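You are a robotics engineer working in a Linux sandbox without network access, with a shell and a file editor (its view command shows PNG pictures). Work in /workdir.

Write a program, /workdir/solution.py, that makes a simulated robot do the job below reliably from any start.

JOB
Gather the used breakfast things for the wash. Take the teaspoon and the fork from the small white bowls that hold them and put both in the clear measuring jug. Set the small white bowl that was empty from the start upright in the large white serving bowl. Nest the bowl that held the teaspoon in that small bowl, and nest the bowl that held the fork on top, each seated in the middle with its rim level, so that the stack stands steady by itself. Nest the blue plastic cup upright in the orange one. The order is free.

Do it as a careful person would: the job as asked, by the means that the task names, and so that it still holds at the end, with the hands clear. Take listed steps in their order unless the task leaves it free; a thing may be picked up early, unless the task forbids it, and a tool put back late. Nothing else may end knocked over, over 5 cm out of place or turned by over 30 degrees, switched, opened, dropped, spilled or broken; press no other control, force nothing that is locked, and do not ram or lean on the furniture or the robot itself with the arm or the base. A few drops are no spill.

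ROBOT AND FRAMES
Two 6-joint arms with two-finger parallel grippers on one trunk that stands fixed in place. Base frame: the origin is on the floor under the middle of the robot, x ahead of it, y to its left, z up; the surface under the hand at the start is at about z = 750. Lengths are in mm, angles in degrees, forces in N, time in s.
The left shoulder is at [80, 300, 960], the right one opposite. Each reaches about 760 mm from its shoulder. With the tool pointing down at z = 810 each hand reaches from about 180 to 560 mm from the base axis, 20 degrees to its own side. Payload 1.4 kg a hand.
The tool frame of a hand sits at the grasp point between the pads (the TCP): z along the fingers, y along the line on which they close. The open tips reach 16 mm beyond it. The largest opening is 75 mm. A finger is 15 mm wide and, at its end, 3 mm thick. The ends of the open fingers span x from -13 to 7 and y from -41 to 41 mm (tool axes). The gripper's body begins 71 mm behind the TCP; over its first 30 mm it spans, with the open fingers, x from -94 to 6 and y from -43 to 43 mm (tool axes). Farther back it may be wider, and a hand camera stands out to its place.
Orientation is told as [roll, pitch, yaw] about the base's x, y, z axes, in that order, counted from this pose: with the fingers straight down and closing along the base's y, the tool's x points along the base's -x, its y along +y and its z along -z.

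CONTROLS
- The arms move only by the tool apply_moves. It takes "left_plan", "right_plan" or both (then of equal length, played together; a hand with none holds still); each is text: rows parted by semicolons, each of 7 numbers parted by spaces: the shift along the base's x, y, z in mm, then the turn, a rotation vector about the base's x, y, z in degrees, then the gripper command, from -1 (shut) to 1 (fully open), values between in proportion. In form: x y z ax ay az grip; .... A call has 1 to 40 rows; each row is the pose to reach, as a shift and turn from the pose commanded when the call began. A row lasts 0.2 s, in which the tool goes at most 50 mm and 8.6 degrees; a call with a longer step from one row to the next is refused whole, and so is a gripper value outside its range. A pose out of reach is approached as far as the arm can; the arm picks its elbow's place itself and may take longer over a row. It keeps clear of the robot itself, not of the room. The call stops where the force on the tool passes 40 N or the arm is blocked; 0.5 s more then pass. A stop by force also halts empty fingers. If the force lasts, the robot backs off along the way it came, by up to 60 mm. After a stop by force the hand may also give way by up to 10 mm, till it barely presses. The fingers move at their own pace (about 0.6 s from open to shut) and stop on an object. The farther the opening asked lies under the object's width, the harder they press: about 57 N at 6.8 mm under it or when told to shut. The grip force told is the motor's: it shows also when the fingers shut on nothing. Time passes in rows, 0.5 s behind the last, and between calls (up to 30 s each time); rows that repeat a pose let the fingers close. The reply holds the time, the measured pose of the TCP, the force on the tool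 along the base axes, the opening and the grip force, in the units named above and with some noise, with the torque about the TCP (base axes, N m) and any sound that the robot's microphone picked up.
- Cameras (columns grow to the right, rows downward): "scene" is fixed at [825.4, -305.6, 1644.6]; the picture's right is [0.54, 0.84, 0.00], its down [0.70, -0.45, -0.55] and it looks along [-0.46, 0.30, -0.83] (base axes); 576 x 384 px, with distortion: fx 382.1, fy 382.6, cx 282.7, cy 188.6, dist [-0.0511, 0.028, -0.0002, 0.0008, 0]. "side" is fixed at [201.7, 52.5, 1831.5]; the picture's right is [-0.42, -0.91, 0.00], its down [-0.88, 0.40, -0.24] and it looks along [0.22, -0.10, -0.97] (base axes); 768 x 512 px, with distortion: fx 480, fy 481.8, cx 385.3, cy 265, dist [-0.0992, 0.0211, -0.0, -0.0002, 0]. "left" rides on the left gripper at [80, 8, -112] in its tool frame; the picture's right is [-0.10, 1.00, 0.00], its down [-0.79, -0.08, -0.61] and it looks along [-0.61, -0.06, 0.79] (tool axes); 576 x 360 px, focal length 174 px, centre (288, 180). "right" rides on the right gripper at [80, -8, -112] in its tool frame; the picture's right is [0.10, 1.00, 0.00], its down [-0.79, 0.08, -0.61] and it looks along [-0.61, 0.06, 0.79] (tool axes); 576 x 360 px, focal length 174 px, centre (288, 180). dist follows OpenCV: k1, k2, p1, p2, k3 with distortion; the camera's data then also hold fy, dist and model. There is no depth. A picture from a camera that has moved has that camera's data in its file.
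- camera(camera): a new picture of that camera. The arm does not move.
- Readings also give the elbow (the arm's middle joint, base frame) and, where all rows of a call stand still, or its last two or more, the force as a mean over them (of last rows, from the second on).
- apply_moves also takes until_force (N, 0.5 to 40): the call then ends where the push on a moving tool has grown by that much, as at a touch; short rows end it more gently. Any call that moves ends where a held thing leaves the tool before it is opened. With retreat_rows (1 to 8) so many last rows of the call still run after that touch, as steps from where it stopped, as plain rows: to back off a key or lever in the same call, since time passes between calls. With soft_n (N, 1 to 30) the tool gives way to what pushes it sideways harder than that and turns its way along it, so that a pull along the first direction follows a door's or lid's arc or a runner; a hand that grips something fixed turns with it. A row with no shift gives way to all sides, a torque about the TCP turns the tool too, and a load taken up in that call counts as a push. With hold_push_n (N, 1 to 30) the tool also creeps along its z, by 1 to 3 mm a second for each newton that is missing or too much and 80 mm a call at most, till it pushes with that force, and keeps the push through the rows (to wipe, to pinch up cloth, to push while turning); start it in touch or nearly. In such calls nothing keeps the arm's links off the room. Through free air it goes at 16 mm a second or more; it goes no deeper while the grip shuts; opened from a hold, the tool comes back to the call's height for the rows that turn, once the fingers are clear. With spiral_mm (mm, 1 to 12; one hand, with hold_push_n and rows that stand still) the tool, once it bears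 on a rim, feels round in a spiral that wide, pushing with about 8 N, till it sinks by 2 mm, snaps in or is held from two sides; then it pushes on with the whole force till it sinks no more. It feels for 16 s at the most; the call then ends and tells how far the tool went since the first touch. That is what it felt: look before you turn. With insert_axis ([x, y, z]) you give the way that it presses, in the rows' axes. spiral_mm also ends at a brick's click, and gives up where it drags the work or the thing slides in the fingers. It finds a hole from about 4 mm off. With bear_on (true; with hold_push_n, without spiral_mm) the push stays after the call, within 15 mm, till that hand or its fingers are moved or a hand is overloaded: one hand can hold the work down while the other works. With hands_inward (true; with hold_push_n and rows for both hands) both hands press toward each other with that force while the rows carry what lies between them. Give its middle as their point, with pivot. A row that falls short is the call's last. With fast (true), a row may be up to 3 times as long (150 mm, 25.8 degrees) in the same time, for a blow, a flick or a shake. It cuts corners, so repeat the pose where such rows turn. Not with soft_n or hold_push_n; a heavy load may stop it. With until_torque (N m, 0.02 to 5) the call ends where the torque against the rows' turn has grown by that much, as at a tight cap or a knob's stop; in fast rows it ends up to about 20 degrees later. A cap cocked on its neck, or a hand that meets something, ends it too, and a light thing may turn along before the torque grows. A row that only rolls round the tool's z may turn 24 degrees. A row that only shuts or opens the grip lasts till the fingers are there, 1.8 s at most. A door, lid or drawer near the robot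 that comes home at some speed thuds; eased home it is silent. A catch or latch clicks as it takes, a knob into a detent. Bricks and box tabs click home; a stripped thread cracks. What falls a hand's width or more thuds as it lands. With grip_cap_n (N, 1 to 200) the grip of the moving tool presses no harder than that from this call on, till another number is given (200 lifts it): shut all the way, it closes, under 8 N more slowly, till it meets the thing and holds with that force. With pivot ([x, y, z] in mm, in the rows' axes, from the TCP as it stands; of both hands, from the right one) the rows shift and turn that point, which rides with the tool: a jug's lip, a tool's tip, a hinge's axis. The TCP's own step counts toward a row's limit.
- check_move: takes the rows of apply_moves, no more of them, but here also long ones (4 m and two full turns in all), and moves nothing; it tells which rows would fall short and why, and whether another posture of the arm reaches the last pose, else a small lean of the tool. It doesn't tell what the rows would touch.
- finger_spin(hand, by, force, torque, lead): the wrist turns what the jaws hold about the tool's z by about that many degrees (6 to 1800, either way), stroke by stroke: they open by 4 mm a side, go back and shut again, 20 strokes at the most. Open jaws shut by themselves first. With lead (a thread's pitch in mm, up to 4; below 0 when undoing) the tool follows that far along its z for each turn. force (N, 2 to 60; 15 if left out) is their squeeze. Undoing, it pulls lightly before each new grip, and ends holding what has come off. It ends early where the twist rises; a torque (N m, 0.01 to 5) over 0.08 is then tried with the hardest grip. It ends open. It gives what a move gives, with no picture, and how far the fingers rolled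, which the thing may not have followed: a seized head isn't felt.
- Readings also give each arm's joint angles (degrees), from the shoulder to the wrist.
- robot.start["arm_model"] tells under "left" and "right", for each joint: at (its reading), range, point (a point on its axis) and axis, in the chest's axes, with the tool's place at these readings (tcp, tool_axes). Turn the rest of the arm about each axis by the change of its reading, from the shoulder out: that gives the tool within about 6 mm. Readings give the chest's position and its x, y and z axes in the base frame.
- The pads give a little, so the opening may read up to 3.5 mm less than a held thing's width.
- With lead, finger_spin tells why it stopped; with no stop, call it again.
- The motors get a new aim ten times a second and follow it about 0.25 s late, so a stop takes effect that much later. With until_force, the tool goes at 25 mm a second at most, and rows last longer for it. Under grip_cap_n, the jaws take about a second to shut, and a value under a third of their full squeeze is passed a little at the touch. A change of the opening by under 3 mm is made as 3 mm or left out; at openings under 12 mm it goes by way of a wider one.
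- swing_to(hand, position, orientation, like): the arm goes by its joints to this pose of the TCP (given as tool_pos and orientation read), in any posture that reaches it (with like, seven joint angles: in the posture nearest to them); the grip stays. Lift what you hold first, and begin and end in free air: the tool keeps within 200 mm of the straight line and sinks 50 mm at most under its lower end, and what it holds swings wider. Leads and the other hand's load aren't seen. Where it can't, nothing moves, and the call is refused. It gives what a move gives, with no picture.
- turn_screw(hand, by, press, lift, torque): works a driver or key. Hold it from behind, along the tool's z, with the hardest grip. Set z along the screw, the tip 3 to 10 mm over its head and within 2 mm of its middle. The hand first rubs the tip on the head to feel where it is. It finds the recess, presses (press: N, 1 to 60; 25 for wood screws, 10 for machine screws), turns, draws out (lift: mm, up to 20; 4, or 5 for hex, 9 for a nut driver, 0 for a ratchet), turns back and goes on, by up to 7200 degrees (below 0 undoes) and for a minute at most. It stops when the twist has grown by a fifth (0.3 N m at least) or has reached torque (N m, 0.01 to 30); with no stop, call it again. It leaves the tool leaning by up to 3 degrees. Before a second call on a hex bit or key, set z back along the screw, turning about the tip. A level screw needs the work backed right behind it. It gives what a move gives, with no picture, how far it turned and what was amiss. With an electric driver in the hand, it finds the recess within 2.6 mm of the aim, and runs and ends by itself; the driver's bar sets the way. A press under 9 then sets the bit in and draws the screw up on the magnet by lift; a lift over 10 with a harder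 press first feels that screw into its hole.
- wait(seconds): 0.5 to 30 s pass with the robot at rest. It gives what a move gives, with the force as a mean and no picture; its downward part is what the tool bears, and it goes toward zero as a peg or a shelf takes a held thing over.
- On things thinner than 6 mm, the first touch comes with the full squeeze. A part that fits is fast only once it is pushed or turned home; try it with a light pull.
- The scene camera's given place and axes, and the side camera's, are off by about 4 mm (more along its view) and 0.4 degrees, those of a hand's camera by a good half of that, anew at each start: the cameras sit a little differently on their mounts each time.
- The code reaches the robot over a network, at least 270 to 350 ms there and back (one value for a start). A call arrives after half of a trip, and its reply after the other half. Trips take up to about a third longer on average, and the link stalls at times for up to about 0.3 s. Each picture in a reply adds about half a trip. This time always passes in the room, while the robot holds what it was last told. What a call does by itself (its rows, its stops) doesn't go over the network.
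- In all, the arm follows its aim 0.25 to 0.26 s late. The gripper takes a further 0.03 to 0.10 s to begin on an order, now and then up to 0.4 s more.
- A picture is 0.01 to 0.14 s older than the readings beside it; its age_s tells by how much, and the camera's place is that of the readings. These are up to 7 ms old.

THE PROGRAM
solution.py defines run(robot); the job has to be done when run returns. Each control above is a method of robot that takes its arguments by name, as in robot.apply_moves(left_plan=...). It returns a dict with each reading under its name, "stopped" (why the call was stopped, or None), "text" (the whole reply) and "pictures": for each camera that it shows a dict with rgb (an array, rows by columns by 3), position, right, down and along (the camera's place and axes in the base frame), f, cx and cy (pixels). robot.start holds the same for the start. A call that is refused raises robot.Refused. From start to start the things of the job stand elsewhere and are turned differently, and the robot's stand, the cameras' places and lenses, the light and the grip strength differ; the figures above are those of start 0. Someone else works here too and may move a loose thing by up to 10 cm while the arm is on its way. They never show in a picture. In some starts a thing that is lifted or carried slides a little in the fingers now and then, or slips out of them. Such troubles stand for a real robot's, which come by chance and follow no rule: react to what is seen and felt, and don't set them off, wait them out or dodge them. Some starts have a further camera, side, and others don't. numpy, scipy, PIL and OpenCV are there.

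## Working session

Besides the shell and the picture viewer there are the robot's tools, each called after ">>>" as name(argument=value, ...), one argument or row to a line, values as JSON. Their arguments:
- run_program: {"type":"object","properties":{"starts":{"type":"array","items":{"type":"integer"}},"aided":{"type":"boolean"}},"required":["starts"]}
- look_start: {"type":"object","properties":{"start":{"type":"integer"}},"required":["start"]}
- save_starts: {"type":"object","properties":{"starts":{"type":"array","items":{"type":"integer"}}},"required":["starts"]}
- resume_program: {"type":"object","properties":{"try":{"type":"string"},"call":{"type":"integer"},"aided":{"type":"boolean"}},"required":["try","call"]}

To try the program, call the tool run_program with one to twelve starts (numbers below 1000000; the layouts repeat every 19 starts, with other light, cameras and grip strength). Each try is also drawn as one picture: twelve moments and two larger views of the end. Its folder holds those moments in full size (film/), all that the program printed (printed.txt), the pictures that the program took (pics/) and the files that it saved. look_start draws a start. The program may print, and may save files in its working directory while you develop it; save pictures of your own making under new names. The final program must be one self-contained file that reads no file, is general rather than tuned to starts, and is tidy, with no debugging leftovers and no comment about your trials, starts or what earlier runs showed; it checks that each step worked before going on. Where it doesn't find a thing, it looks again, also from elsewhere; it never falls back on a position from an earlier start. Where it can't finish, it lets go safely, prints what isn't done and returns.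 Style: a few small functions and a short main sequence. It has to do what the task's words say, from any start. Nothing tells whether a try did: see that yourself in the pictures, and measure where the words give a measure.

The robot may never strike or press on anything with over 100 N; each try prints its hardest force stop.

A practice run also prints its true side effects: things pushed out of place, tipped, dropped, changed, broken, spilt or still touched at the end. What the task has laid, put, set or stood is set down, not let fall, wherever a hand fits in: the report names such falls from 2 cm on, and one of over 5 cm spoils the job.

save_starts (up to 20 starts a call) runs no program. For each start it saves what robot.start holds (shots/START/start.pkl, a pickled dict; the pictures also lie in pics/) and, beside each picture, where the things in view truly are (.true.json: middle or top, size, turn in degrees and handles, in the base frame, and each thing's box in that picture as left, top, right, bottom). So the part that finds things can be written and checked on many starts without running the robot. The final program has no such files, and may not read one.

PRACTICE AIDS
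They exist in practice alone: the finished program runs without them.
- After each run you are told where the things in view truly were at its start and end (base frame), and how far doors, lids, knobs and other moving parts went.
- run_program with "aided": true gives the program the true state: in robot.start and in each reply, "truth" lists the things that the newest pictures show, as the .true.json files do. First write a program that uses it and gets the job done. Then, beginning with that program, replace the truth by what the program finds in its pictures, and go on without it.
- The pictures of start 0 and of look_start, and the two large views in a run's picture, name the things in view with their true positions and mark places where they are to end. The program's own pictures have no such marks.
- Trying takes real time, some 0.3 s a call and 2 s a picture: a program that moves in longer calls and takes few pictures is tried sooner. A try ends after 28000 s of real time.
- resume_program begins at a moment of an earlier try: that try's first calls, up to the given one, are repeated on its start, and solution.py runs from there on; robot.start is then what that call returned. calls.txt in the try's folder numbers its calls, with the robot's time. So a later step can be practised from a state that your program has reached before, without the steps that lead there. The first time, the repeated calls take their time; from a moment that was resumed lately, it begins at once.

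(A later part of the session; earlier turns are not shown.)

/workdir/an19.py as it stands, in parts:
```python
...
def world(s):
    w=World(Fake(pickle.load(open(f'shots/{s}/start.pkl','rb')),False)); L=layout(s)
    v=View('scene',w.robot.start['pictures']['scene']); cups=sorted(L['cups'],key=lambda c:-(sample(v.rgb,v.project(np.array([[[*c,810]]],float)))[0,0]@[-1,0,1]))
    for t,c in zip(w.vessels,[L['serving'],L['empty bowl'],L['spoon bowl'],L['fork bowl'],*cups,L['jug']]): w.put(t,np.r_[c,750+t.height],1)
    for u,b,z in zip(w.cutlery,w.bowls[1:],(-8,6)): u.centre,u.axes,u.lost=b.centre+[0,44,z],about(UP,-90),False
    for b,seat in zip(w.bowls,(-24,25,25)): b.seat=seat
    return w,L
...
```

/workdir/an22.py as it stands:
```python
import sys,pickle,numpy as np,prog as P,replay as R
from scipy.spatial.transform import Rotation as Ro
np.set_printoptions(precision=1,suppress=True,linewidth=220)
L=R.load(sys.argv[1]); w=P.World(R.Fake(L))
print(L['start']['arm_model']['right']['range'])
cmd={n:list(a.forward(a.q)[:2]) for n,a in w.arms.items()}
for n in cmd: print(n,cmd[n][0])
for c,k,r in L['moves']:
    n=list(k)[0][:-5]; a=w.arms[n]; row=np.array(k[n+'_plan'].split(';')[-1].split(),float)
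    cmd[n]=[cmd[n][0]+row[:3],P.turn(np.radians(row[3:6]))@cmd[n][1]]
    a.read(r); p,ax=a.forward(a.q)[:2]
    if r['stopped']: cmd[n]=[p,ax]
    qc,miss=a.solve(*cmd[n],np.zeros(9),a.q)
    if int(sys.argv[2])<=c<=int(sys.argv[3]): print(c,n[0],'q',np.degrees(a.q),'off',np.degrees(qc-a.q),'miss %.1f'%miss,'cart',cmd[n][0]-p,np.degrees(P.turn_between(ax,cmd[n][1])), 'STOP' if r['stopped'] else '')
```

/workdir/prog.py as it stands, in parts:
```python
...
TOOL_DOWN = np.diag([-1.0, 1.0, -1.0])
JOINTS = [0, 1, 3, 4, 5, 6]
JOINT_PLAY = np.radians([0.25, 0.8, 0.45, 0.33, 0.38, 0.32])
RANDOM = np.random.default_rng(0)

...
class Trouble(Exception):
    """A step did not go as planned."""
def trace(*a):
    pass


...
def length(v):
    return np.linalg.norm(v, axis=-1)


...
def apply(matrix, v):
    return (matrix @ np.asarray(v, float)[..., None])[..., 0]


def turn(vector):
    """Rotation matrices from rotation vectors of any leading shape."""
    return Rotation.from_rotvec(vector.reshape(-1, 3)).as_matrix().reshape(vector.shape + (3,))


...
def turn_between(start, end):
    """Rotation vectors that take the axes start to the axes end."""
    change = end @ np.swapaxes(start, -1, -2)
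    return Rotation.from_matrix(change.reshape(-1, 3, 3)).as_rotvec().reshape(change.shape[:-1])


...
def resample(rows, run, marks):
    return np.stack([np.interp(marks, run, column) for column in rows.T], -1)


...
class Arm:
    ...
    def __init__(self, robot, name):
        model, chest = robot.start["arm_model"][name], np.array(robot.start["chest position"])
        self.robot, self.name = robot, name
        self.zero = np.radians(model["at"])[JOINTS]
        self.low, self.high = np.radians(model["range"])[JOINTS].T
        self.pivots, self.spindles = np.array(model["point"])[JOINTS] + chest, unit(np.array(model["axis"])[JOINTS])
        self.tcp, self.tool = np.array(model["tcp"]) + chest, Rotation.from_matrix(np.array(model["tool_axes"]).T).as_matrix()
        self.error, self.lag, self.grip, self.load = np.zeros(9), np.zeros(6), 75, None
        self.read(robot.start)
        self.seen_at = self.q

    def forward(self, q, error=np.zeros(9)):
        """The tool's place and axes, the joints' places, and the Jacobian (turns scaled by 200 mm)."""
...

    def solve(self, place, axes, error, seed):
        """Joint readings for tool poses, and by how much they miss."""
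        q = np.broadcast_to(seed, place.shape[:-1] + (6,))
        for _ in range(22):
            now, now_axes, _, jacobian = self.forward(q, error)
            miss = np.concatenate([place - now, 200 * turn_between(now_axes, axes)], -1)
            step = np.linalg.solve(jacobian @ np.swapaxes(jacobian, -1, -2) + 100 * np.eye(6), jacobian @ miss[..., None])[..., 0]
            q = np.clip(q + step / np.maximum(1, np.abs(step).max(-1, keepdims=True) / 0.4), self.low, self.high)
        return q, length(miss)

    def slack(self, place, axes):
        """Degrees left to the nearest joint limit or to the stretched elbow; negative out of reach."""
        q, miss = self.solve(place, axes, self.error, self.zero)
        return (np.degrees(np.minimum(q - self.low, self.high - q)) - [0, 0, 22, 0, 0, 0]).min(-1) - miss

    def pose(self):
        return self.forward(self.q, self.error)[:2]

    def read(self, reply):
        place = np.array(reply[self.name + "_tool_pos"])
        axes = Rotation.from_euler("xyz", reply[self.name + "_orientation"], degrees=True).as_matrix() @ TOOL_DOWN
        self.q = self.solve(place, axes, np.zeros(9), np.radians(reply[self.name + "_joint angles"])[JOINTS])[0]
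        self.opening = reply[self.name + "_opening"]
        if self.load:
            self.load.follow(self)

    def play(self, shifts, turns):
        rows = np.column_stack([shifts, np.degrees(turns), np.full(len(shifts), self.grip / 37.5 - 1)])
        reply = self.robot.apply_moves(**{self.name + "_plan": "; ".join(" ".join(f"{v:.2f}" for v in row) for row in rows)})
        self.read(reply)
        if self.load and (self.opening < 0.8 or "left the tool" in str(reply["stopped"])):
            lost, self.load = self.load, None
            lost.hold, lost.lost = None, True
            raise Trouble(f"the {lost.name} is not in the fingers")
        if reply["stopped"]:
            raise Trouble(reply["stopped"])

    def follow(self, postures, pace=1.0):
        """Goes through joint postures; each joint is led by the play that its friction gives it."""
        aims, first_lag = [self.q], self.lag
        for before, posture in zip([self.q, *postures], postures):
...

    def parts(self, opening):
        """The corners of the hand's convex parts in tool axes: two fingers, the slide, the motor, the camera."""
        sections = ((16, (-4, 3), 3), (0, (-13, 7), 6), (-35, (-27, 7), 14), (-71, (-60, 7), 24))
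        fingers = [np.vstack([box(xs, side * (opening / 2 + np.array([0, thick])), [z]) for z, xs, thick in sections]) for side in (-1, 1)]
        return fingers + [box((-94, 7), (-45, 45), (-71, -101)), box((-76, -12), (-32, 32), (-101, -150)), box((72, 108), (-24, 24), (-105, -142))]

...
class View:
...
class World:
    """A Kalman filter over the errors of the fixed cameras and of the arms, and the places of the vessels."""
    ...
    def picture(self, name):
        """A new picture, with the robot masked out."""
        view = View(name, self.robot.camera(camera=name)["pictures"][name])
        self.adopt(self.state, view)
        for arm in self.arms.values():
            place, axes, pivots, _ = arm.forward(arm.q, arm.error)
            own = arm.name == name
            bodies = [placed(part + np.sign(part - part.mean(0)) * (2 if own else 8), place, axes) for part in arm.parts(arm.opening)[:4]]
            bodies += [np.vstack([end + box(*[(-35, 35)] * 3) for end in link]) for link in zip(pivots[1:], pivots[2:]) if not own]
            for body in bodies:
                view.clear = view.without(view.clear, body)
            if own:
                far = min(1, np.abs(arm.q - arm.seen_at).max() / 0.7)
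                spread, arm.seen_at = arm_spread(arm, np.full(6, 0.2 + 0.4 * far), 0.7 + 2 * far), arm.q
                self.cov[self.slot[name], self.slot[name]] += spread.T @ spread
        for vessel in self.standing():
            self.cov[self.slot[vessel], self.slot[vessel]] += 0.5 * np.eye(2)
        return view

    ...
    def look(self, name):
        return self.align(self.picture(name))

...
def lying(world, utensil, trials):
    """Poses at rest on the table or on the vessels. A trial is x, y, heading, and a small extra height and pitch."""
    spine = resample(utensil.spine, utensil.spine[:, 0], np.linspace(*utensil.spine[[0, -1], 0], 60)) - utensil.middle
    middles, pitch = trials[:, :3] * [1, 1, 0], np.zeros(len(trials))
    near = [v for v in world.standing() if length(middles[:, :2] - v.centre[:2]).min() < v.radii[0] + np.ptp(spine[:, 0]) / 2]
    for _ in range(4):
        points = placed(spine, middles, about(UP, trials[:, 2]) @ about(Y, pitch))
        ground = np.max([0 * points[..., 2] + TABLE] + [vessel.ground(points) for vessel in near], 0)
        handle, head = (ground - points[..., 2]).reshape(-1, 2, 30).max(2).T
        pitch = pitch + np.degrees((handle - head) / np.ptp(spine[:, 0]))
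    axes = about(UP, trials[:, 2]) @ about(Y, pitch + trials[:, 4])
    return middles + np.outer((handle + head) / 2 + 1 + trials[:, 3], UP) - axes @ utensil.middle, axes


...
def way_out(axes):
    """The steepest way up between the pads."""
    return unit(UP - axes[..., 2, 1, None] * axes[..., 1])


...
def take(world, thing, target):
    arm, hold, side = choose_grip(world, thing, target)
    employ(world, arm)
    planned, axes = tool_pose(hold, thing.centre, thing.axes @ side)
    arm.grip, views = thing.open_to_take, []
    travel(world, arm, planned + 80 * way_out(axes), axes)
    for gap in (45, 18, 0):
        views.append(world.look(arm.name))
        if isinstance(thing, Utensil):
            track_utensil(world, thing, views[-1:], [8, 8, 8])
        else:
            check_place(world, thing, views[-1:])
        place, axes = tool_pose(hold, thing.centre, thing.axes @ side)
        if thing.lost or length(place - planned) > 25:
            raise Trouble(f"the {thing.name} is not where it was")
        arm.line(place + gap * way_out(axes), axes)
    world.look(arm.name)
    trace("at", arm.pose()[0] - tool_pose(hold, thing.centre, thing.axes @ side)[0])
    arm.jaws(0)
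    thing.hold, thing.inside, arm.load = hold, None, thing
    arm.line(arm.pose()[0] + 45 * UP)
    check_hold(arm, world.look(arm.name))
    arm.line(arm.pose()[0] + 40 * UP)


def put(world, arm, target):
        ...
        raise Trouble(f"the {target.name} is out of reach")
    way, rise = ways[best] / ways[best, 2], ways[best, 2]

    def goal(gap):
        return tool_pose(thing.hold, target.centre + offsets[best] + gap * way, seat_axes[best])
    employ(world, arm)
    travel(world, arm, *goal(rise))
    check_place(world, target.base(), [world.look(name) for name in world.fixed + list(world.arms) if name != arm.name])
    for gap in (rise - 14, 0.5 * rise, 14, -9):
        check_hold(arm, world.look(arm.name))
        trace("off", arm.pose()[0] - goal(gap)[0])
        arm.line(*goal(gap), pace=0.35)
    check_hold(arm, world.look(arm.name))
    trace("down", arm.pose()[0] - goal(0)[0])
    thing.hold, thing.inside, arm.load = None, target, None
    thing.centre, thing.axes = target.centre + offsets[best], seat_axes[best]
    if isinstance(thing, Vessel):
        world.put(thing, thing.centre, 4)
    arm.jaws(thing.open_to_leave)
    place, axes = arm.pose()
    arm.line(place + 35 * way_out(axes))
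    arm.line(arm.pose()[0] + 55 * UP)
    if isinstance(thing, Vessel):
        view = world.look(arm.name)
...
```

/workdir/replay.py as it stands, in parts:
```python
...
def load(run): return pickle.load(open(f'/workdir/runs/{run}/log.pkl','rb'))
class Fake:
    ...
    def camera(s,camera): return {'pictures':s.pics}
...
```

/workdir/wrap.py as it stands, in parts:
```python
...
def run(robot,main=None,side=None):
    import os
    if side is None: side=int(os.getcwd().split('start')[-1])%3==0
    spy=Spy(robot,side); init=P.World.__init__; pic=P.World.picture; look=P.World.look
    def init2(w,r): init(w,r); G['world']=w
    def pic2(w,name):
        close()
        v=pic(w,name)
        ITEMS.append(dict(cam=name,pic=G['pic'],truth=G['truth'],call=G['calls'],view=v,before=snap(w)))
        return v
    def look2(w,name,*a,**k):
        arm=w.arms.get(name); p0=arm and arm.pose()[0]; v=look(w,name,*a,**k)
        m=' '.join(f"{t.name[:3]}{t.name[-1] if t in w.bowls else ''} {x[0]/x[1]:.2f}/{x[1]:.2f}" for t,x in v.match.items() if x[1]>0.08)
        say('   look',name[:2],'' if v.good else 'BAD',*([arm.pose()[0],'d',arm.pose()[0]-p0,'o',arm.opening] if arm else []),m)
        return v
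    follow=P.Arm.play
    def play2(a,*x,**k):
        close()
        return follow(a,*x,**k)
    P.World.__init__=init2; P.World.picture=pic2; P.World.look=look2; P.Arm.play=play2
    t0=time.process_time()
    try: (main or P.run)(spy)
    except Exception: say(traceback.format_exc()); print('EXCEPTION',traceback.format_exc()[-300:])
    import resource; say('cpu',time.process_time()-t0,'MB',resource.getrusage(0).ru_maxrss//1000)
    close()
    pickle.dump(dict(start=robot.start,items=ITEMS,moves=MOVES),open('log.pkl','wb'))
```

View /workdir/viz/a.png

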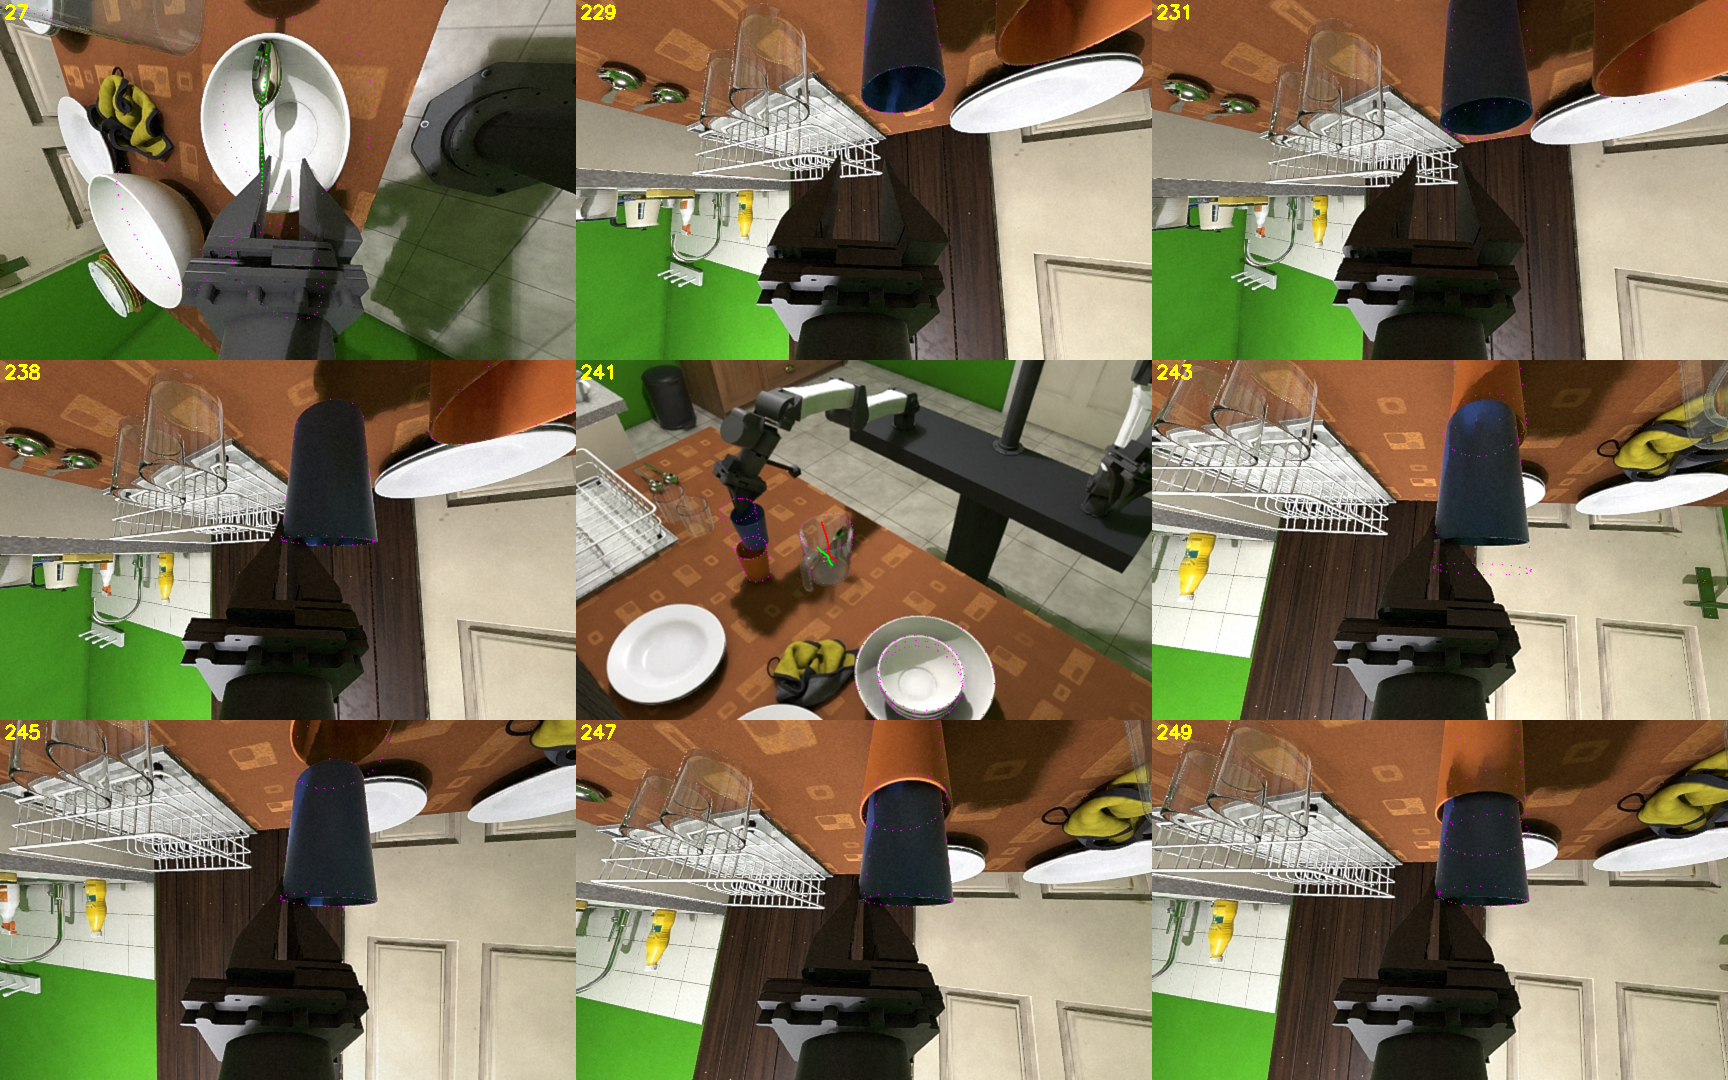

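```bash
cd /workdir; python3 an22.py 017_start1 127 256 | cut -c1-150 | tail -52
```

```text
156 l q [  3.   55.2  59.6  38.6 104.6  74.4] off [ 0.1 -1.9  1.  -2.1 -0.2 -0. ] miss 0.0 cart [ 7.1 -1.6 16.6] [-0.4 -3.  -0.2] 
157 l q [  2.4  49.8  60.3  41.  103.9  74.3] off [-0.2 -1.2  1.4 -0.1 -0.5 -0.2] miss 0.0 cart [-3.9  1.1  3.5] [-0.3  0.1 -0.2] 
158 l q [  2.5  49.7  47.4  53.7 103.9  74.3] off [-0.3  0.2  1.2 -0.6 -0.5 -0.3] miss 0.0 cart [-2.3  2.1 -8.8] [-0.3  1.  -0.2] 
160 l q [-20.4 -22.  104.3  75.   72.5 -41. ] off [-0.7 -0.2  0.2  0.7 -0.7 -0.9] miss 0.0 cart [-3.3  0.  -0.4] [-0.4  0.2 -0.3] 
164 l q [ 41.   11.8 115.6  20.4  78.  -49.2] off [-0.3  0.6 -0.6  0.  -0.9 -0.7] miss 0.0 cart [ 2.  -2.1 -0.6] [-0.3  0.2 -0.8] 
166 l q [ 38.1  16.9 116.6  14.6  76.1 -51.3] off [-0.4  0.6  0.3 -0.2 -0.9 -0.6] miss 0.0 cart [-0.7  1.6 -5.1] [-0.   0.7 -0.5] 
168 l q [ 37.1  21.3 117.9   8.4  75.3 -51.7] off [-0.2  0.5  0.1  0.1 -0.6 -0.7] miss 0.0 cart [-1.4  1.3 -4.3] [ 0.2  0.6 -0.7] 
170 l q [ 36.8  24.2 118.    5.8  75.3 -52.3] off [-0.3  0.6  0.2 -0.3 -0.7 -0.6] miss 0.0 cart [-0.8  1.1 -4.6] [ 0.   0.4 -0.6] 
172 l q [ 36.8  24.2 118.1   5.1  75.3 -52.9] off [-0.3  0.6  0.1  0.4 -0.7 -0.1] miss 0.0 cart [-3.2  2.3 -6. ] [ 0.2  1.2 -0.2] 
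173 l q [ 36.5  19.  115.   17.7  74.6 -52.1] off [ 0.  -1.6 -1.6 -1.7  0.  -0.8] miss 0.0 cart [ 15.9 -11.6  24.1] [-2.8 -4.5 -0.7] 
175 l q [ 36.6  15.9 109.5  26.4  74.6 -52. ] off [-0.  -1.9 -1.6 -1.5  0.  -0.9] miss 0.0 cart [14.1 -9.6 26.1] [-2.8 -4.5 -0.7] 
176 l q [  8.8  55.   37.6  55.6  76.9 -51.7] off [-0.4 -0.3 -1.9 -2.4  0.3 -1. ] miss 0.0 cart [15.9  3.  20.3] [ 0.  -5.  -0.3] 
180 l q [  7.2  51.9  46.7  49.9  75.8 -53.4] off [-0.3 -2.8 -1.  -3.4 -0.1 -1.3] miss 0.0 cart [17.5  0.9 41.8] [-0.2 -7.5 -0.8] 
182 l q [  7.5  50.4  53.8  42.2  76.3 -53.3] off [ 0.1 -2.8 -0.2 -3.8  0.6 -0.8] miss 0.0 cart [16.5 -0.7 37.8] [ 0.  -7.  -0.3] 
184 l q [  7.4  50.1  62.2  34.1  76.4 -53.5] off [ 0.2 -0.9 -0.7 -3.2  0.4 -1.3] miss 0.0 cart [16.7 -2.2 21.3] [ 0.4 -5.2 -1. ] 
186 l q [  7.   51.6  63.6  30.2  74.7 -53.7] off [-0.4 -0.1 -0.5 -3.2 -0.5 -1.2] miss 0.0 cart [15.   1.1 11.1] [-0.2 -4.1 -0.9] 
188 l q [  7.   51.6  63.7  28.6  74.7 -53.8] off [-0.3 -0.  -0.6 -1.7 -0.5 -1.1] miss 0.0 cart [9.7 1.5 8. ] [-0.1 -2.6 -0.8] 
189 l q [  7.8  46.7  62.8  30.9  75.5 -53.6] off [ 0.1 -1.  -0.2  0.7 -0.  -0. ] miss 0.0 cart [-0.8 -1.4 10.1] [-0.1 -0.6 -0.2] 
190 l q [  7.8  46.6  50.   43.2  75.5 -53.7] off [ 0.2  1.  -0.6  1.1 -0.1 -0. ] miss 0.0 cart [-2.2 -1.6 -8.4] [ 0.1  1.4 -0.2] 
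192 l q [-22.1 -19.9 102.   76.8  69.8 -42.9] off [-1.4 -0.3 -0.6  1.4 -1.4 -1.5] miss 0.0 cart [-4.1  0.4  3.6] [-0.8 -0.4 -0.4] 
196 l q [ 48.5  42.3  71.2  35.9 108.1  59.3] off [-0.1  0.3  0.1 -1.1 -0.3 -0.3] miss 0.0 cart [ 2.2 -2.  -2. ] [-0.4 -0.3 -0.3] 
198 l q [ 48.6  47.6  67.4  33.4 107.   59.6] off [ 0.   0.3  0.4 -1.3 -0.8 -0.1] miss 0.0 cart [-0.3 -3.9 -2.9] [-0.9  0.1 -0.6] 
200 l q [ 49.1  51.3  67.1  30.5 107.2  60.3] off [ 0.2  0.   1.  -1.8  0.2 -0.2] miss 0.0 cart [ 0.  -2.5 -2.9] [-0.4 -0.7 -0.3] 
202 l q [ 49.7  53.4  66.5  27.6 107.9  60.4] off [ 0.1  0.1  1.1 -1.3 -0.  -0.1] miss 0.0 cart [-1.3  0.2 -5.5] [ 0.  -0.1 -0.2] 
204 l q [ 49.7  53.5  66.6  27.6 108.1  60.3] off [ 0.1  0.1  1.  -1.3 -0.2 -0.1] miss 0.0 cart [-1.2 -0.8 -4.1] [-0.3 -0.1 -0.2] 
205 l q [ 49.7  52.2  62.9  38.4 108.1  60.3] off [ 0.1 -3.4 -0.1 -3.6 -0.2 -0. ] miss 0.0 cart [ 11.5 -16.6  40.1] [-5.5 -4.5 -0.2] 
207 l q [ 49.6  51.1  55.1  46.8 108.1  60.1] off [ 0.2 -3.3  0.4 -3.6 -0.2  0.2] miss 0.0 cart [  8.3 -13.5  36.2] [-5.2 -4.  -0.1] 
208 l q [  5.   50.6  43.6  55.5 111.5  66.2] off [-0.2 -1.1 -1.  -2.9  0.1  1. ] miss 0.0 cart [14.2  0.6 23.5] [-0.8 -5.3  1. ] 
212 l q [  3.8  51.5  45.4  52.4 110.7  65.8] off [-0.3 -1.5  0.6 -4.3 -0.6  0.4] miss 0.0 cart [14.8  0.  19.7] [-1.1 -5.3  0.3] 
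214 l q [  3.7  52.1  48.6  49.1 111.1  66. ] off [-0.2 -1.8  0.7 -4.6  0.   1. ] miss 0.0 cart [16.2  1.3 22.6] [-0.8 -5.9  1. ] 
216 l q [  3.6  52.   52.5  45.3 110.6  65.5] off [-0.1 -3.4  1.3 -5.5 -0.5  0.6] miss 0.0 cart [18.6 -1.3 37.3] [-1.2 -7.7  0.3] 
218 l q [  3.8  51.1  58.8  37.6 110.7  65.8] off [ 0.  -1.2  1.  -4.1  0.3  1. ] miss 0.0 cart [12.8 -0.2 14.6] [-0.6 -4.6  0.9] 
220 l q [  3.7  50.9  58.8  36.5 110.7  66.2] off [ 0.1 -1.1  1.  -2.9  0.3  0.5] miss 0.0 cart [ 8.3 -0.6 11.3] [-0.2 -3.2  0.5] 
221 l q [  3.1  45.9  57.7  38.8 110.3  66. ] off [-0.3 -1.7  1.  -0.5 -0.4 -0.4] miss 0.0 cart [-1.4  2.  11.1] [-0.1 -1.1 -0.3] 
222 l q [  3.1  47.9  41.7  52.8 110.2  66. ] off [-0.3  0.2  0.5 -0.2 -0.4 -0.4] miss 0.0 cart [-0.4  1.8 -4.3] [-0.1  0.5 -0.3] 
224 l q [-19.8 -20.7 101.8  76.3  73.2 -40.8] off [-1.3 -0.2  0.1  1.  -1.3 -1.6] miss 0.0 cart [-3.9  0.7 -0.5] [-0.7  0.2 -0.6] 
228 r q [ -2.7  57.8  39.5  31.6 107.   21.7] off [-11.9 -17.1  56.  -35.7 -11.4  -8.2] miss 0.0 cart [-115.9  -81.5 -116.2] [2.  4.6 2.1] 
230 r q [ -3.4  62.5  38.   30.1 107.   20.9] off [-12.1 -15.8  54.9 -37.2 -11.3  -8.6] miss 0.0 cart [-113.9  -84.8 -111.2] [1.8 3.3 2. ] 
232 r q [ -3.1  62.5  44.3  23.7 107.2  21.4] off [-11.4 -14.7  51.  -35.6 -11.6  -7.8] miss 0.0 cart [-113.   -77.6  -95.8] [2.1 1.8 2.3] 
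234 r q [ -2.8  62.9  48.7  19.2 106.8  21.1] off [-11.4 -11.1  46.5 -34.1 -11.8  -8.4] miss 0.0 cart [-113.2  -77.5 -102.3] [2.  2.6 2.9] 
236 r q [ -2.8  62.9  48.7  19.2 106.8  21.1] off [-11.4 -11.1  46.5 -34.1 -11.8  -8.4] miss 0.0 cart [-113.2  -77.6 -102.3] [2.  2.6 2.9] 
237 r q [ -2.7  60.5  40.5  28.4 106.9  21.1] off [-11.6 -17.4  54.7 -36.  -12.1  -8.3] miss 0.0 cart [-112.8  -78.8  -98.8] [1.9 2.5 2.9] 
239 r q [ -2.7  66.3  20.7  42.2 106.9  21.1] off [-11.5 -25.3  71.3 -43.  -11.9  -8.5] miss 0.0 cart [-115.2  -78.7 -114.1] [2.1 4.4 2.9] 
240 r q [  5.1  61.7  20.2  47.9 100.7   9.8] off [ -9.7 -29.8  77.5 -42.6  -9.5  -7.7] miss 0.0 cart [-118.1  -77.8 -119.4] [0.7 5.8 2.5] 
244 r q [  5.7  48.6  52.7  25.1 105.9  15.9] off [ -9.8 -19.4  54.4 -33.4 -10.6  -6.1] miss 0.0 cart [-113.6  -74.8  -97.8] [1.5 2.7 2.2] 
246 r q [  6.1  60.   31.7  41.3 105.   15.7] off [ -9.2 -22.8  66.1 -38.6  -9.6  -7.8] miss 0.0 cart [-116.7  -74.7 -118.8] [1.3 6.  3. ] 
248 r q [  5.4  54.2  49.4  30.8 103.5  13.4] off [-10.2 -17.6  53.9 -35.1 -10.   -8. ] miss 0.0 cart [-110.6  -79.5  -96.7] [1.5 2.3 2.4] 
250 r q [  5.7  58.9  42.7  34.2 102.9  12.4] off [ -9.4 -16.4  55.7 -34.9  -8.8  -8.5] miss 0.0 cart [-115.3  -77.7 -115.2] [0.8 5.6 2.7] 
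252 r q [  5.6  58.9  42.6  34.5 103.   12.2] off [ -9.3 -16.5  55.8 -35.2  -8.8  -8.3] miss 0.0 cart [-114.6  -76.3 -114.9] [1.  5.4 2.7] 
253 r q [  5.5  62.8  26.7  45.7 103.   12.2] off [ -9.2 -24.6  69.8 -40.3  -8.7  -8.1] miss 0.0 cart [-118.2  -75.9 -118. ] [0.9 6.1 2.6] 
254 r q [  5.6  63.4  26.7  52.3 103.   12. ] off [0. 0. 0. 0. 0. 0.] miss 0.0 cart [0. 0. 0.] [0. 0. 0.] STOP
255 r q [  5.7  63.9  26.4  54.2 103.1  11.9] off [0. 0. 0. 0. 0. 0.] miss 0.0 cart [0. 0. 0.] [0. 0. 0.] STOP
```

```bash
cd /workdir; cp prog.py prog_v2.py; python3 - <<'E'
import re
s=open('prog.py').read()
a=s.index('    def solve(self, place'); b=s.index('    def parts(self, opening)')
s=s[:a]+'''    def solve(self, place, axes, error, seed):
        """Joint readings for tool poses, and by how much they miss."""
        q, low = np.broadcast_to(seed, place.shape[:-1] + (6,)), np.minimum(self.low, seed)
        for _ in range(20):
            now, now_axes, _, jacobian = self.forward(q, error)
            miss = np.concatenate([place - now, 200 * turn_between(now_axes, axes)], -1)
            jacobian = jacobian * np.where(apply(jacobian, miss) > 0, q < self.high, q > low)[..., None]
            damping = (20 + length(miss) ** 2 / 2)[..., None, None] * np.eye(6)
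            step = np.linalg.solve(jacobian @ np.swapaxes(jacobian, -1, -2) + damping, jacobian @ miss[..., None])
            q = np.clip(q + step[..., 0], low, self.high)
        return q, length(miss)

    def slack(self, place, axes):
        """Degrees left to the nearest joint limit; negative out of reach."""
        q, miss = self.solve(place, axes, self.error, self.zero)
        return np.degrees(np.minimum(q - self.low, self.high - q)).min(-1) - miss

    def pose(self):
        return self.forward(self.q, self.error)[:2]

    def read(self, reply):
        """Takes over the readings. Returns how far a joint has turned since the last ones."""
        place, before = np.array(reply[self.name + "_tool_pos"]), self.q
        axes = Rotation.from_euler("xyz", reply[self.name + "_orientation"], degrees=True).as_matrix() @ TOOL_DOWN
        self.q = self.solve(place, axes, np.zeros(9), np.radians(reply[self.name + "_joint angles"])[JOINTS])[0]
        self.opening = reply[self.name + "_opening"]
        if self.load:
            self.load.follow(self)
        return np.degrees(np.abs(self.q - before).max())

    def play(self, aims):
        """One call through these commanded postures."""
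        places, axes = self.forward(np.vstack([self.aim, aims]))[:2]
        rows = np.column_stack([places - places[0], np.degrees(turn_between(axes[0], axes)), 0 * places[:, 0] + self.grip / 37.5 - 1])
        reply = self.robot.apply_moves(**{self.name + "_plan": "; ".join(" ".join(f"{v:.2f}" for v in row) for row in rows[1:])})
        self.read(reply)
        self.aim = aims[-1]
        if reply["stopped"] or "out of reach" in reply["text"]:
            self.aim, self.lag = self.q, np.zeros(6)
        if self.load and (self.opening < 0.8 or "left the tool" in str(reply["stopped"])):
            lost, self.load = self.load, None
            lost.hold, lost.lost = None, True
            raise Trouble(f"the {lost.name} is not in the fingers")
        if reply["stopped"] or "out of reach" in reply["text"]:
            raise Trouble(reply["stopped"] or "out of reach")

    def follow(self, postures, pace=1.0):
        """Goes through joint postures; each joint is led by its sag and by the play that its friction gives it."""
        self.aim = self.aim if self.load else self.q + self.lag
        aims, sag = [self.aim], self.aim - self.q - self.lag
        for before, posture in zip([self.q, *postures], postures):
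            self.lag = np.clip(self.lag + 10 * (posture - before), -JOINT_PLAY - np.abs(sag) / 5, JOINT_PLAY + np.abs(sag) / 5)
            aims.append(posture + sag + self.lag)
        self.sweep(np.array(aims), pace)

    def sweep(self, aims, pace):
        places, axes = self.forward(aims)[:2]
        run = np.r_[0, np.maximum(length(np.diff(places, axis=0)) / 26, length(turn_between(axes[:-1], axes[1:])) / 0.09).cumsum()]
        aims = resample(aims, run, np.linspace(0, run[-1], int(run[-1] / pace) + 2))
        for first in range(1, len(aims), 32):
            self.play(aims[first:first + 32])

    def line(self, place, axes=None, pace=0.5):
        start, start_axes = self.pose()
        share = np.linspace(0, 1, 2 + int(length(place - start) / 25))[1:, None]
        spin = turn_between(start_axes, start_axes if axes is None else axes)
        self.follow(self.solve(start + share * (place - start), turn(share * spin) @ start_axes, self.error, self.q)[0], pace)

    def unload(self):
        """Leaves the load's weight to what it stands on, so that the hand doesn't spring up as it opens."""
        self.sweep(np.array([self.aim, self.q + self.lag]), 0.3)

    def jaws(self, opening):
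        self.grip = opening
        self.play(np.array([self.aim, self.aim]))

'''+s[b:]
s=s.replace('''        self.read(robot.start)
        self.seen_at = self.q
''','''        self.low[2], self.q = STRETCHED_ELBOW, self.zero
        self.read(robot.start)
        self.aim = self.seen_at = self.q
''')
s=s.replace("RANDOM = np","STRETCHED_ELBOW = np.radians(25)\nRANDOM = np")
s=s.replace('''        view = View(name, self.robot.camera(camera=name)["pictures"][name])
''','''        for _ in range(4):
            reply = self.robot.camera(camera=name)
            if max([arm.read(reply) for arm in self.arms.values()]) < 0.4:
                break
            trace("moving")
        view = View(name, reply["pictures"][name])
''')
s=s.replace("for gap in (rise - 14, 0.5 * rise, 14, -9):","for gap in (rise - 14, 0.5 * rise, 14, -5):")
s=s.replace('''    thing.hold, thing.inside, arm.load = None, target, None
''','''    arm.unload()
    trace("unloaded", arm.pose()[0] - goal(0)[0])
    thing.hold, thing.inside, arm.load = None, target, None
''')
s=s.replace('''    for gap in (45, 18, 0):
        views.append''','''    for gap in (45, 18, 0, 0):
        views.append''')
s=s.replace('''            raise Trouble(f"the {thing.name} is not where it was")
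        arm.line(place + gap * way_out(axes), axes)
    world.look(arm.name)
''','''            raise Trouble(f"the {thing.name} is not where it was")
        if length(arm.pose()[0] - place) > 3:
            arm.line(place + gap * way_out(axes), axes)
''')
open('prog.py','w').write(s)
E
cat > an23.py <<'E'
import numpy as np,prog as P,replay as R,time
np.set_printoptions(precision=1,suppress=True,linewidth=200)
L=R.load('017_start1'); w=P.World(R.Fake(L)); a=w.arms['right']
q=np.tile(np.radians([0,60,0,40,90,0.]),(40,1)); q[:,2]=np.radians(np.arange(40))
pv=a.forward(q)[2]; d=P.length(pv[:,3]-pv[:,1]); print(d.argmax(),d.max(),(d.max()-d)[[20,25,30,35,39]])
rng=np.random.default_rng(0); q=rng.uniform(np.radians([-40,0,28,-30,40,-110]),np.radians([60,80,130,85,140,110]),(2000,6))
p,ax=a.forward(q)[:2]; t=time.time(); q2,m=a.solve(p,ax,np.zeros(9),a.zero); print(time.time()-t,np.percentile(m,[50,90,99,100]))
p,ax=a.forward(np.radians([20,60,26,47,92,0.]))[:2]
for dz in (0,10,30,60,200): 
    q2,m=a.solve(p+dz*P.UP,ax,np.zeros(9),np.radians([20,60,26,47,92,0.])); print(dz,np.degrees(q2),m,a.forward(q2)[0]-p)
E
python3 an23.py
```

```text
14 516.2845438826513 [ 0.8  2.5  5.2  8.8 12.5]
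0.1323399543762207 [  0.    0.    0.  300.1]
0 [20. 60. 26. 47. 92.  0.] 0.0 [0. 0. 0.]
10 [20.  59.3 25.  48.5 92.  -0. ] 56.14144460310802 [-3.  -1.1 10.9]
30 [20.  57.7 25.  48.6 92.  -0.1] 7.977758781434066 [-4.3 -1.6 27.7]
60 [20.  54.9 25.  49.3 92.  -0.1] 17.06657660968185 [-8.9 -3.3 54.6]
200 [20.  43.8 25.  49.1 91.9 -0.5] 68.8373503077462 [-31.3 -11.5 171.2]
```

```bash
cd /workdir; python3 - <<'E'
s=open('prog.py').read()
a=s.index('            jacobian = jacobian * np.where'); b=s.index('        return q, length(miss)')
s=s[:a]+'''            normal = jacobian @ np.swapaxes(jacobian, -1, -2) + (20 + length(miss) ** 2 / 2)[..., None, None] * np.eye(6)
            pull = jacobian @ miss[..., None]
            stuck = np.where(np.linalg.solve(normal, pull)[..., 0] > 0, q >= self.high, q <= low)
            q = np.clip(q + np.linalg.solve(normal + 1e12 * stuck[..., None] * np.eye(6), pull)[..., 0], low, self.high)
'''+s[b:]
open('prog.py','w').write(s)
E
python3 an23.py
python3 - <<'E'
s=open('/workdir/wrap.py').read()
s=s.replace('''    import resource;''','''    try: summary(spy)
    except Exception: print(traceback.format_exc()[-200:])
    import resource;''')
s+='''
def summary(spy):
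    out=open('dbg.txt').read()
    print('calls',G['calls'],'troubles',out.count('TROUBLE'),'BAD',out.count('BAD'),'stops',out.count('STOP'))
'''
open('/workdir/wrap.py','w').write(s)
E
```

```text
14 516.2845438826513 [ 0.8  2.5  5.2  8.8 12.5]
0.15732884407043457 [  0.    0.    0.  300.1]
0 [20. 60. 26. 47. 92.  0.] 0.0 [0. 0. 0.]
10 [20.  59.5 25.  48.  92.  -0. ] 2.3684228232206275 [-1.3 -0.5  9.4]
30 [20.  57.7 25.  48.6 92.  -0.1] 7.977758781434333 [-4.3 -1.6 27.7]
60 [20.  54.9 25.  49.3 92.  -0.1] 17.066576609681864 [-8.9 -3.3 54.6]
200 [20.  43.8 25.  49.1 91.9 -0.5] 68.8373503077463 [-31.3 -11.5 171.2]
```

>>> run_program(
  starts=[0,1,2,4],
  aided=true,
)

```text
start 0: the program ran to its end; ended at 6 s after 3 calls; force stops 0; side effects: none; picture: runs/018_start0/film.png
truly, at the start (base frame, mm): teaspoon middle [330.0, 29.0, 814.0], turned -90.0 degrees; measuring jug middle [510.0, -45.0, 822.0], turned -90.0 degrees; fork middle [350.0, -180.0, 828.0], turned -90.0 degrees; cereal bowl middle [330.0, 240.0, 784.0], turned -90.0 degrees; serving bowl middle [550.0, 250.0, 800.0], turned -90.0 degrees; cereal bowl middle [330.0, 30.0, 784.0], turned -90.0 degrees; cereal bowl top [330.0, 240.0, 758.0], turned -90.0 degrees; cereal bowl middle [350.0, -180.0, 784.0], turned -90.0 degrees; bowl top [330.0, 30.0, 758.0], turned -90.0 degrees; plastic cup middle [485.0, -213.0, 800.0], turned -89.0 degrees; plastic beaker top [586.0, -235.0, 754.0], turned 167.0 degrees; plastic cup middle [586.0, -235.0, 800.0], turned 167.0 degrees; tumbler middle [560.0, -475.0, 796.0], turned -90.0 degrees; tumbler middle [572.0, -568.0, 796.0], turned -90.0 degrees; microfibre cloth middle [665.0, 64.0, 768.0], its own corners [[556.0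, 96.0, 755.0], [665.0, 60.0, 753.0], [713.0, 23.0, 753.0], [667.0, 60.0, 791.0]], 31% lying open; hanging loop middle [704.0, -4.0, 753.0]
truly, at the end (base frame, mm): teaspoon middle [330.0, 29.0, 814.0], turned -90.0 degrees; measuring jug middle [510.0, -45.0, 822.0], turned -90.0 degrees; fork middle [350.0, -180.0, 828.0], turned -90.0 degrees; cereal bowl middle [330.0, 240.0, 784.0], turned -90.0 degrees; serving bowl middle [550.0, 250.0, 800.0], turned -90.0 degrees; cereal bowl middle [330.0, 30.0, 784.0], turned -90.0 degrees; cereal bowl top [330.0, 240.0, 758.0], turned -90.0 degrees; cereal bowl middle [350.0, -180.0, 784.0], turned -90.0 degrees; bowl top [330.0, 30.0, 758.0], turned -90.0 degrees; plastic cup middle [485.0, -213.0, 800.0], turned -89.0 degrees; plastic beaker top [586.0, -235.0, 754.0], turned 167.0 degrees; tumbler middle [560.0, -475.0, 796.0], turned -90.0 degrees; plastic cup middle [586.0, -235.0, 800.0], turned 167.0 degrees
EXCEPTION ture
    if max([arm.read(reply) for arm in self.arms.values()]) < 0.4:
            ~~~~~~~~^^^^^^^
  File "/workdir/prog.py", line 149, in read
    place, before = np.array(reply[self.name + "_tool_pos"]), self.q
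                             ~~~~~^^^^^^^^^^^^^^^^^^^^^^^^^
KeyError: 'left_tool_pos'

calls 3 troubles 0 BAD 0 stops 0

start 1: the program ran to its end; ended at 6 s after 3 calls; force stops 0; side effects: none; picture: runs/018_start1/film.png
truly, at the start (base frame, mm): teaspoon middle [480.0, 29.0, 814.0], turned -90.0 degrees; measuring jug middle [681.0, -96.0, 822.0], turned -8.0 degrees; fork middle [500.0, -180.0, 828.0], turned -90.0 degrees; cereal bowl middle [480.0, 240.0, 784.0], turned -90.0 degrees; serving bowl middle [700.0, 250.0, 800.0], turned -90.0 degrees; cereal bowl middle [480.0, 30.0, 784.0], turned -90.0 degrees; cereal bowl top [480.0, 240.0, 758.0], turned -90.0 degrees; cereal bowl middle [500.0, -180.0, 784.0], turned -90.0 degrees; bowl top [480.0, 30.0, 758.0], turned -90.0 degrees; plastic cup middle [737.0, -335.0, 800.0], turned 75.0 degrees; plastic beaker top [709.0, -233.0, 754.0], turned 94.0 degrees; plastic cup middle [709.0, -233.0, 800.0], turned 94.0 degrees; tumbler middle [710.0, -475.0, 796.0], turned -90.0 degrees; tumbler middle [722.0, -568.0, 796.0], turned -90.0 degrees
truly, at the end (base frame, mm): teaspoon middle [480.0, 29.0, 814.0], turned -90.0 degrees; measuring jug middle [681.0, -96.0, 822.0], turned -8.0 degrees; fork middle [500.0, -180.0, 828.0], turned -90.0 degrees; cereal bowl middle [480.0, 240.0, 784.0], turned -90.0 degrees; serving bowl middle [700.0, 250.0, 800.0], turned -90.0 degrees; cereal bowl middle [480.0, 30.0, 784.0], turned -90.0 degrees; cereal bowl top [480.0, 240.0, 758.0], turned -90.0 degrees; cereal bowl middle [500.0, -180.0, 784.0], turned -90.0 degrees; bowl top [480.0, 30.0, 758.0], turned -90.0 degrees; plastic cup middle [737.0, -335.0, 800.0], turned 75.0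 degrees; plastic beaker top [709.0, -233.0, 754.0], turned 94.0 degrees
EXCEPTION ture
    if max([arm.read(reply) for arm in self.arms.values()]) < 0.4:
            ~~~~~~~~^^^^^^^
  File "/workdir/prog.py", line 149, in read
    place, before = np.array(reply[self.name + "_tool_pos"]), self.q
                             ~~~~~^^^^^^^^^^^^^^^^^^^^^^^^^
KeyError: 'left_tool_pos'

calls 3 troubles 0 BAD 0 stops 0

start 2: the program ran to its end; ended at 6 s after 3 calls; force stops 0; side effects: none; picture: runs/018_start2/film.png
truly, at the start (base frame, mm): teaspoon middle [380.0, 29.0, 814.0], turned -90.0 degrees; measuring jug middle [578.0, -59.0, 822.0], turned 95.0 degrees; fork middle [400.0, -180.0, 828.0], turned -90.0 degrees; cereal bowl middle [380.0, 240.0, 784.0], turned -90.0 degrees; serving bowl middle [600.0, 250.0, 800.0], turned -90.0 degrees; cereal bowl middle [380.0, 30.0, 784.0], turned -90.0 degrees; cereal bowl top [380.0, 240.0, 758.0], turned -90.0 degrees; cereal bowl middle [400.0, -180.0, 784.0], turned -90.0 degrees; bowl top [380.0, 30.0, 758.0], turned -90.0 degrees; plastic cup middle [591.0, -304.0, 800.0], turned 90.0 degrees; plastic beaker top [645.0, -205.0, 754.0], turned -168.0 degrees; plastic cup middle [645.0, -205.0, 800.0], turned -168.0 degrees; tumbler middle [610.0, -475.0, 796.0], turned -90.0 degrees; tumbler middle [622.0, -568.0, 796.0], turned -90.0 degrees; microfibre cloth middle [715.0, 64.0, 768.0], its own corners [[606.0, 96.0, 755.0], [715.0, 60.0, 753.0], [763.0, 23.0, 753.0], [717.0, 60.0, 791.0]], 31% lying open
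truly, at the end (base frame, mm): teaspoon middle [380.0, 29.0, 814.0], turned -90.0 degrees; measuring jug middle [578.0, -59.0, 822.0], turned 95.0 degrees; fork middle [400.0, -180.0, 828.0], turned -90.0 degrees; cereal bowl middle [380.0, 240.0, 784.0], turned -90.0 degrees; serving bowl middle [600.0, 250.0, 800.0], turned -90.0 degrees; cereal bowl middle [380.0, 30.0, 784.0], turned -90.0 degrees; cereal bowl top [380.0, 240.0, 758.0], turned -90.0 degrees; cereal bowl middle [400.0, -180.0, 784.0], turned -90.0 degrees; bowl top [380.0, 30.0, 758.0], turned -90.0 degrees; plastic cup middle [591.0, -304.0, 800.0], turned 90.0 degrees; plastic beaker top [645.0, -205.0, 754.0], turned -168.0 degrees; tumbler middle [610.0, -475.0, 796.0], turned -90.0 degrees
EXCEPTION ture
    if max([arm.read(reply) for arm in self.arms.values()]) < 0.4:
            ~~~~~~~~^^^^^^^
  File "/workdir/prog.py", line 149, in read
    place, before = np.array(reply[self.name + "_tool_pos"]), self.q
                             ~~~~~^^^^^^^^^^^^^^^^^^^^^^^^^
KeyError: 'left_tool_pos'

calls 3 troubles 0 BAD 0 stops 0

start 4: the program ran to its end; ended at 6 s after 3 calls; force stops 0; side effects: none; picture: runs/018_start4/film.png
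truly, at the start (base frame, mm): teaspoon middle [380.0, 29.0, 814.0], turned -90.0 degrees; measuring jug middle [560.0, -45.0, 822.0], turned -90.0 degrees; fork middle [400.0, -180.0, 828.0], turned -90.0 degrees; cereal bowl middle [380.0, 240.0, 784.0], turned -90.0 degrees; serving bowl middle [600.0, 250.0, 800.0], turned -90.0 degrees; cereal bowl middle [380.0, 30.0, 784.0], turned -90.0 degrees; cereal bowl top [380.0, 240.0, 758.0], turned -90.0 degrees; cereal bowl middle [400.0, -180.0, 784.0], turned -90.0 degrees; bowl top [380.0, 30.0, 758.0], turned -90.0 degrees; plastic cup middle [567.0, -257.0, 800.0], turned 34.0 degrees; plastic beaker top [670.0, -180.0, 754.0], turned -90.0 degrees; tumbler middle [610.0, -475.0, 796.0], turned -90.0 degrees; plastic cup middle [670.0, -180.0, 800.0], turned -90.0 degrees; tumbler middle [622.0, -568.0, 796.0], turned -90.0 degrees; microfibre cloth middle [715.0, 64.0, 768.0], its own corners [[606.0, 96.0, 755.0], [715.0, 60.0, 753.0], [763.0, 23.0, 753.0], [717.0, 60.0, 791.0]], 31% lying open
truly, at the end (base frame, mm): teaspoon middle [380.0, 29.0, 814.0], turned -90.0 degrees; measuring jug middle [560.0, -45.0, 822.0], turned -90.0 degrees; fork middle [400.0, -180.0, 828.0], turned -90.0 degrees; cereal bowl middle [380.0, 240.0, 784.0], turned -90.0 degrees; serving bowl middle [600.0, 250.0, 800.0], turned -90.0 degrees; cereal bowl middle [380.0, 30.0, 784.0], turned -90.0 degrees; cereal bowl top [380.0, 240.0, 758.0], turned -90.0 degrees; cereal bowl middle [400.0, -180.0, 784.0], turned -90.0 degrees; bowl top [380.0, 30.0, 758.0], turned -90.0 degrees; plastic cup middle [567.0, -257.0, 800.0], turned 34.0 degrees; plastic beaker top [670.0, -180.0, 754.0], turned -90.0 degrees; tumbler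 middle [610.0, -475.0, 796.0], turned -90.0 degrees
EXCEPTION ture
    if max([arm.read(reply) for arm in self.arms.values()]) < 0.4:
            ~~~~~~~~^^^^^^^
  File "/workdir/prog.py", line 149, in read
    place, before = np.array(reply[self.name + "_tool_pos"]), self.q
                             ~~~~~^^^^^^^^^^^^^^^^^^^^^^^^^
KeyError: 'left_tool_pos'

calls 3 troubles 0 BAD 0 stops 0
```

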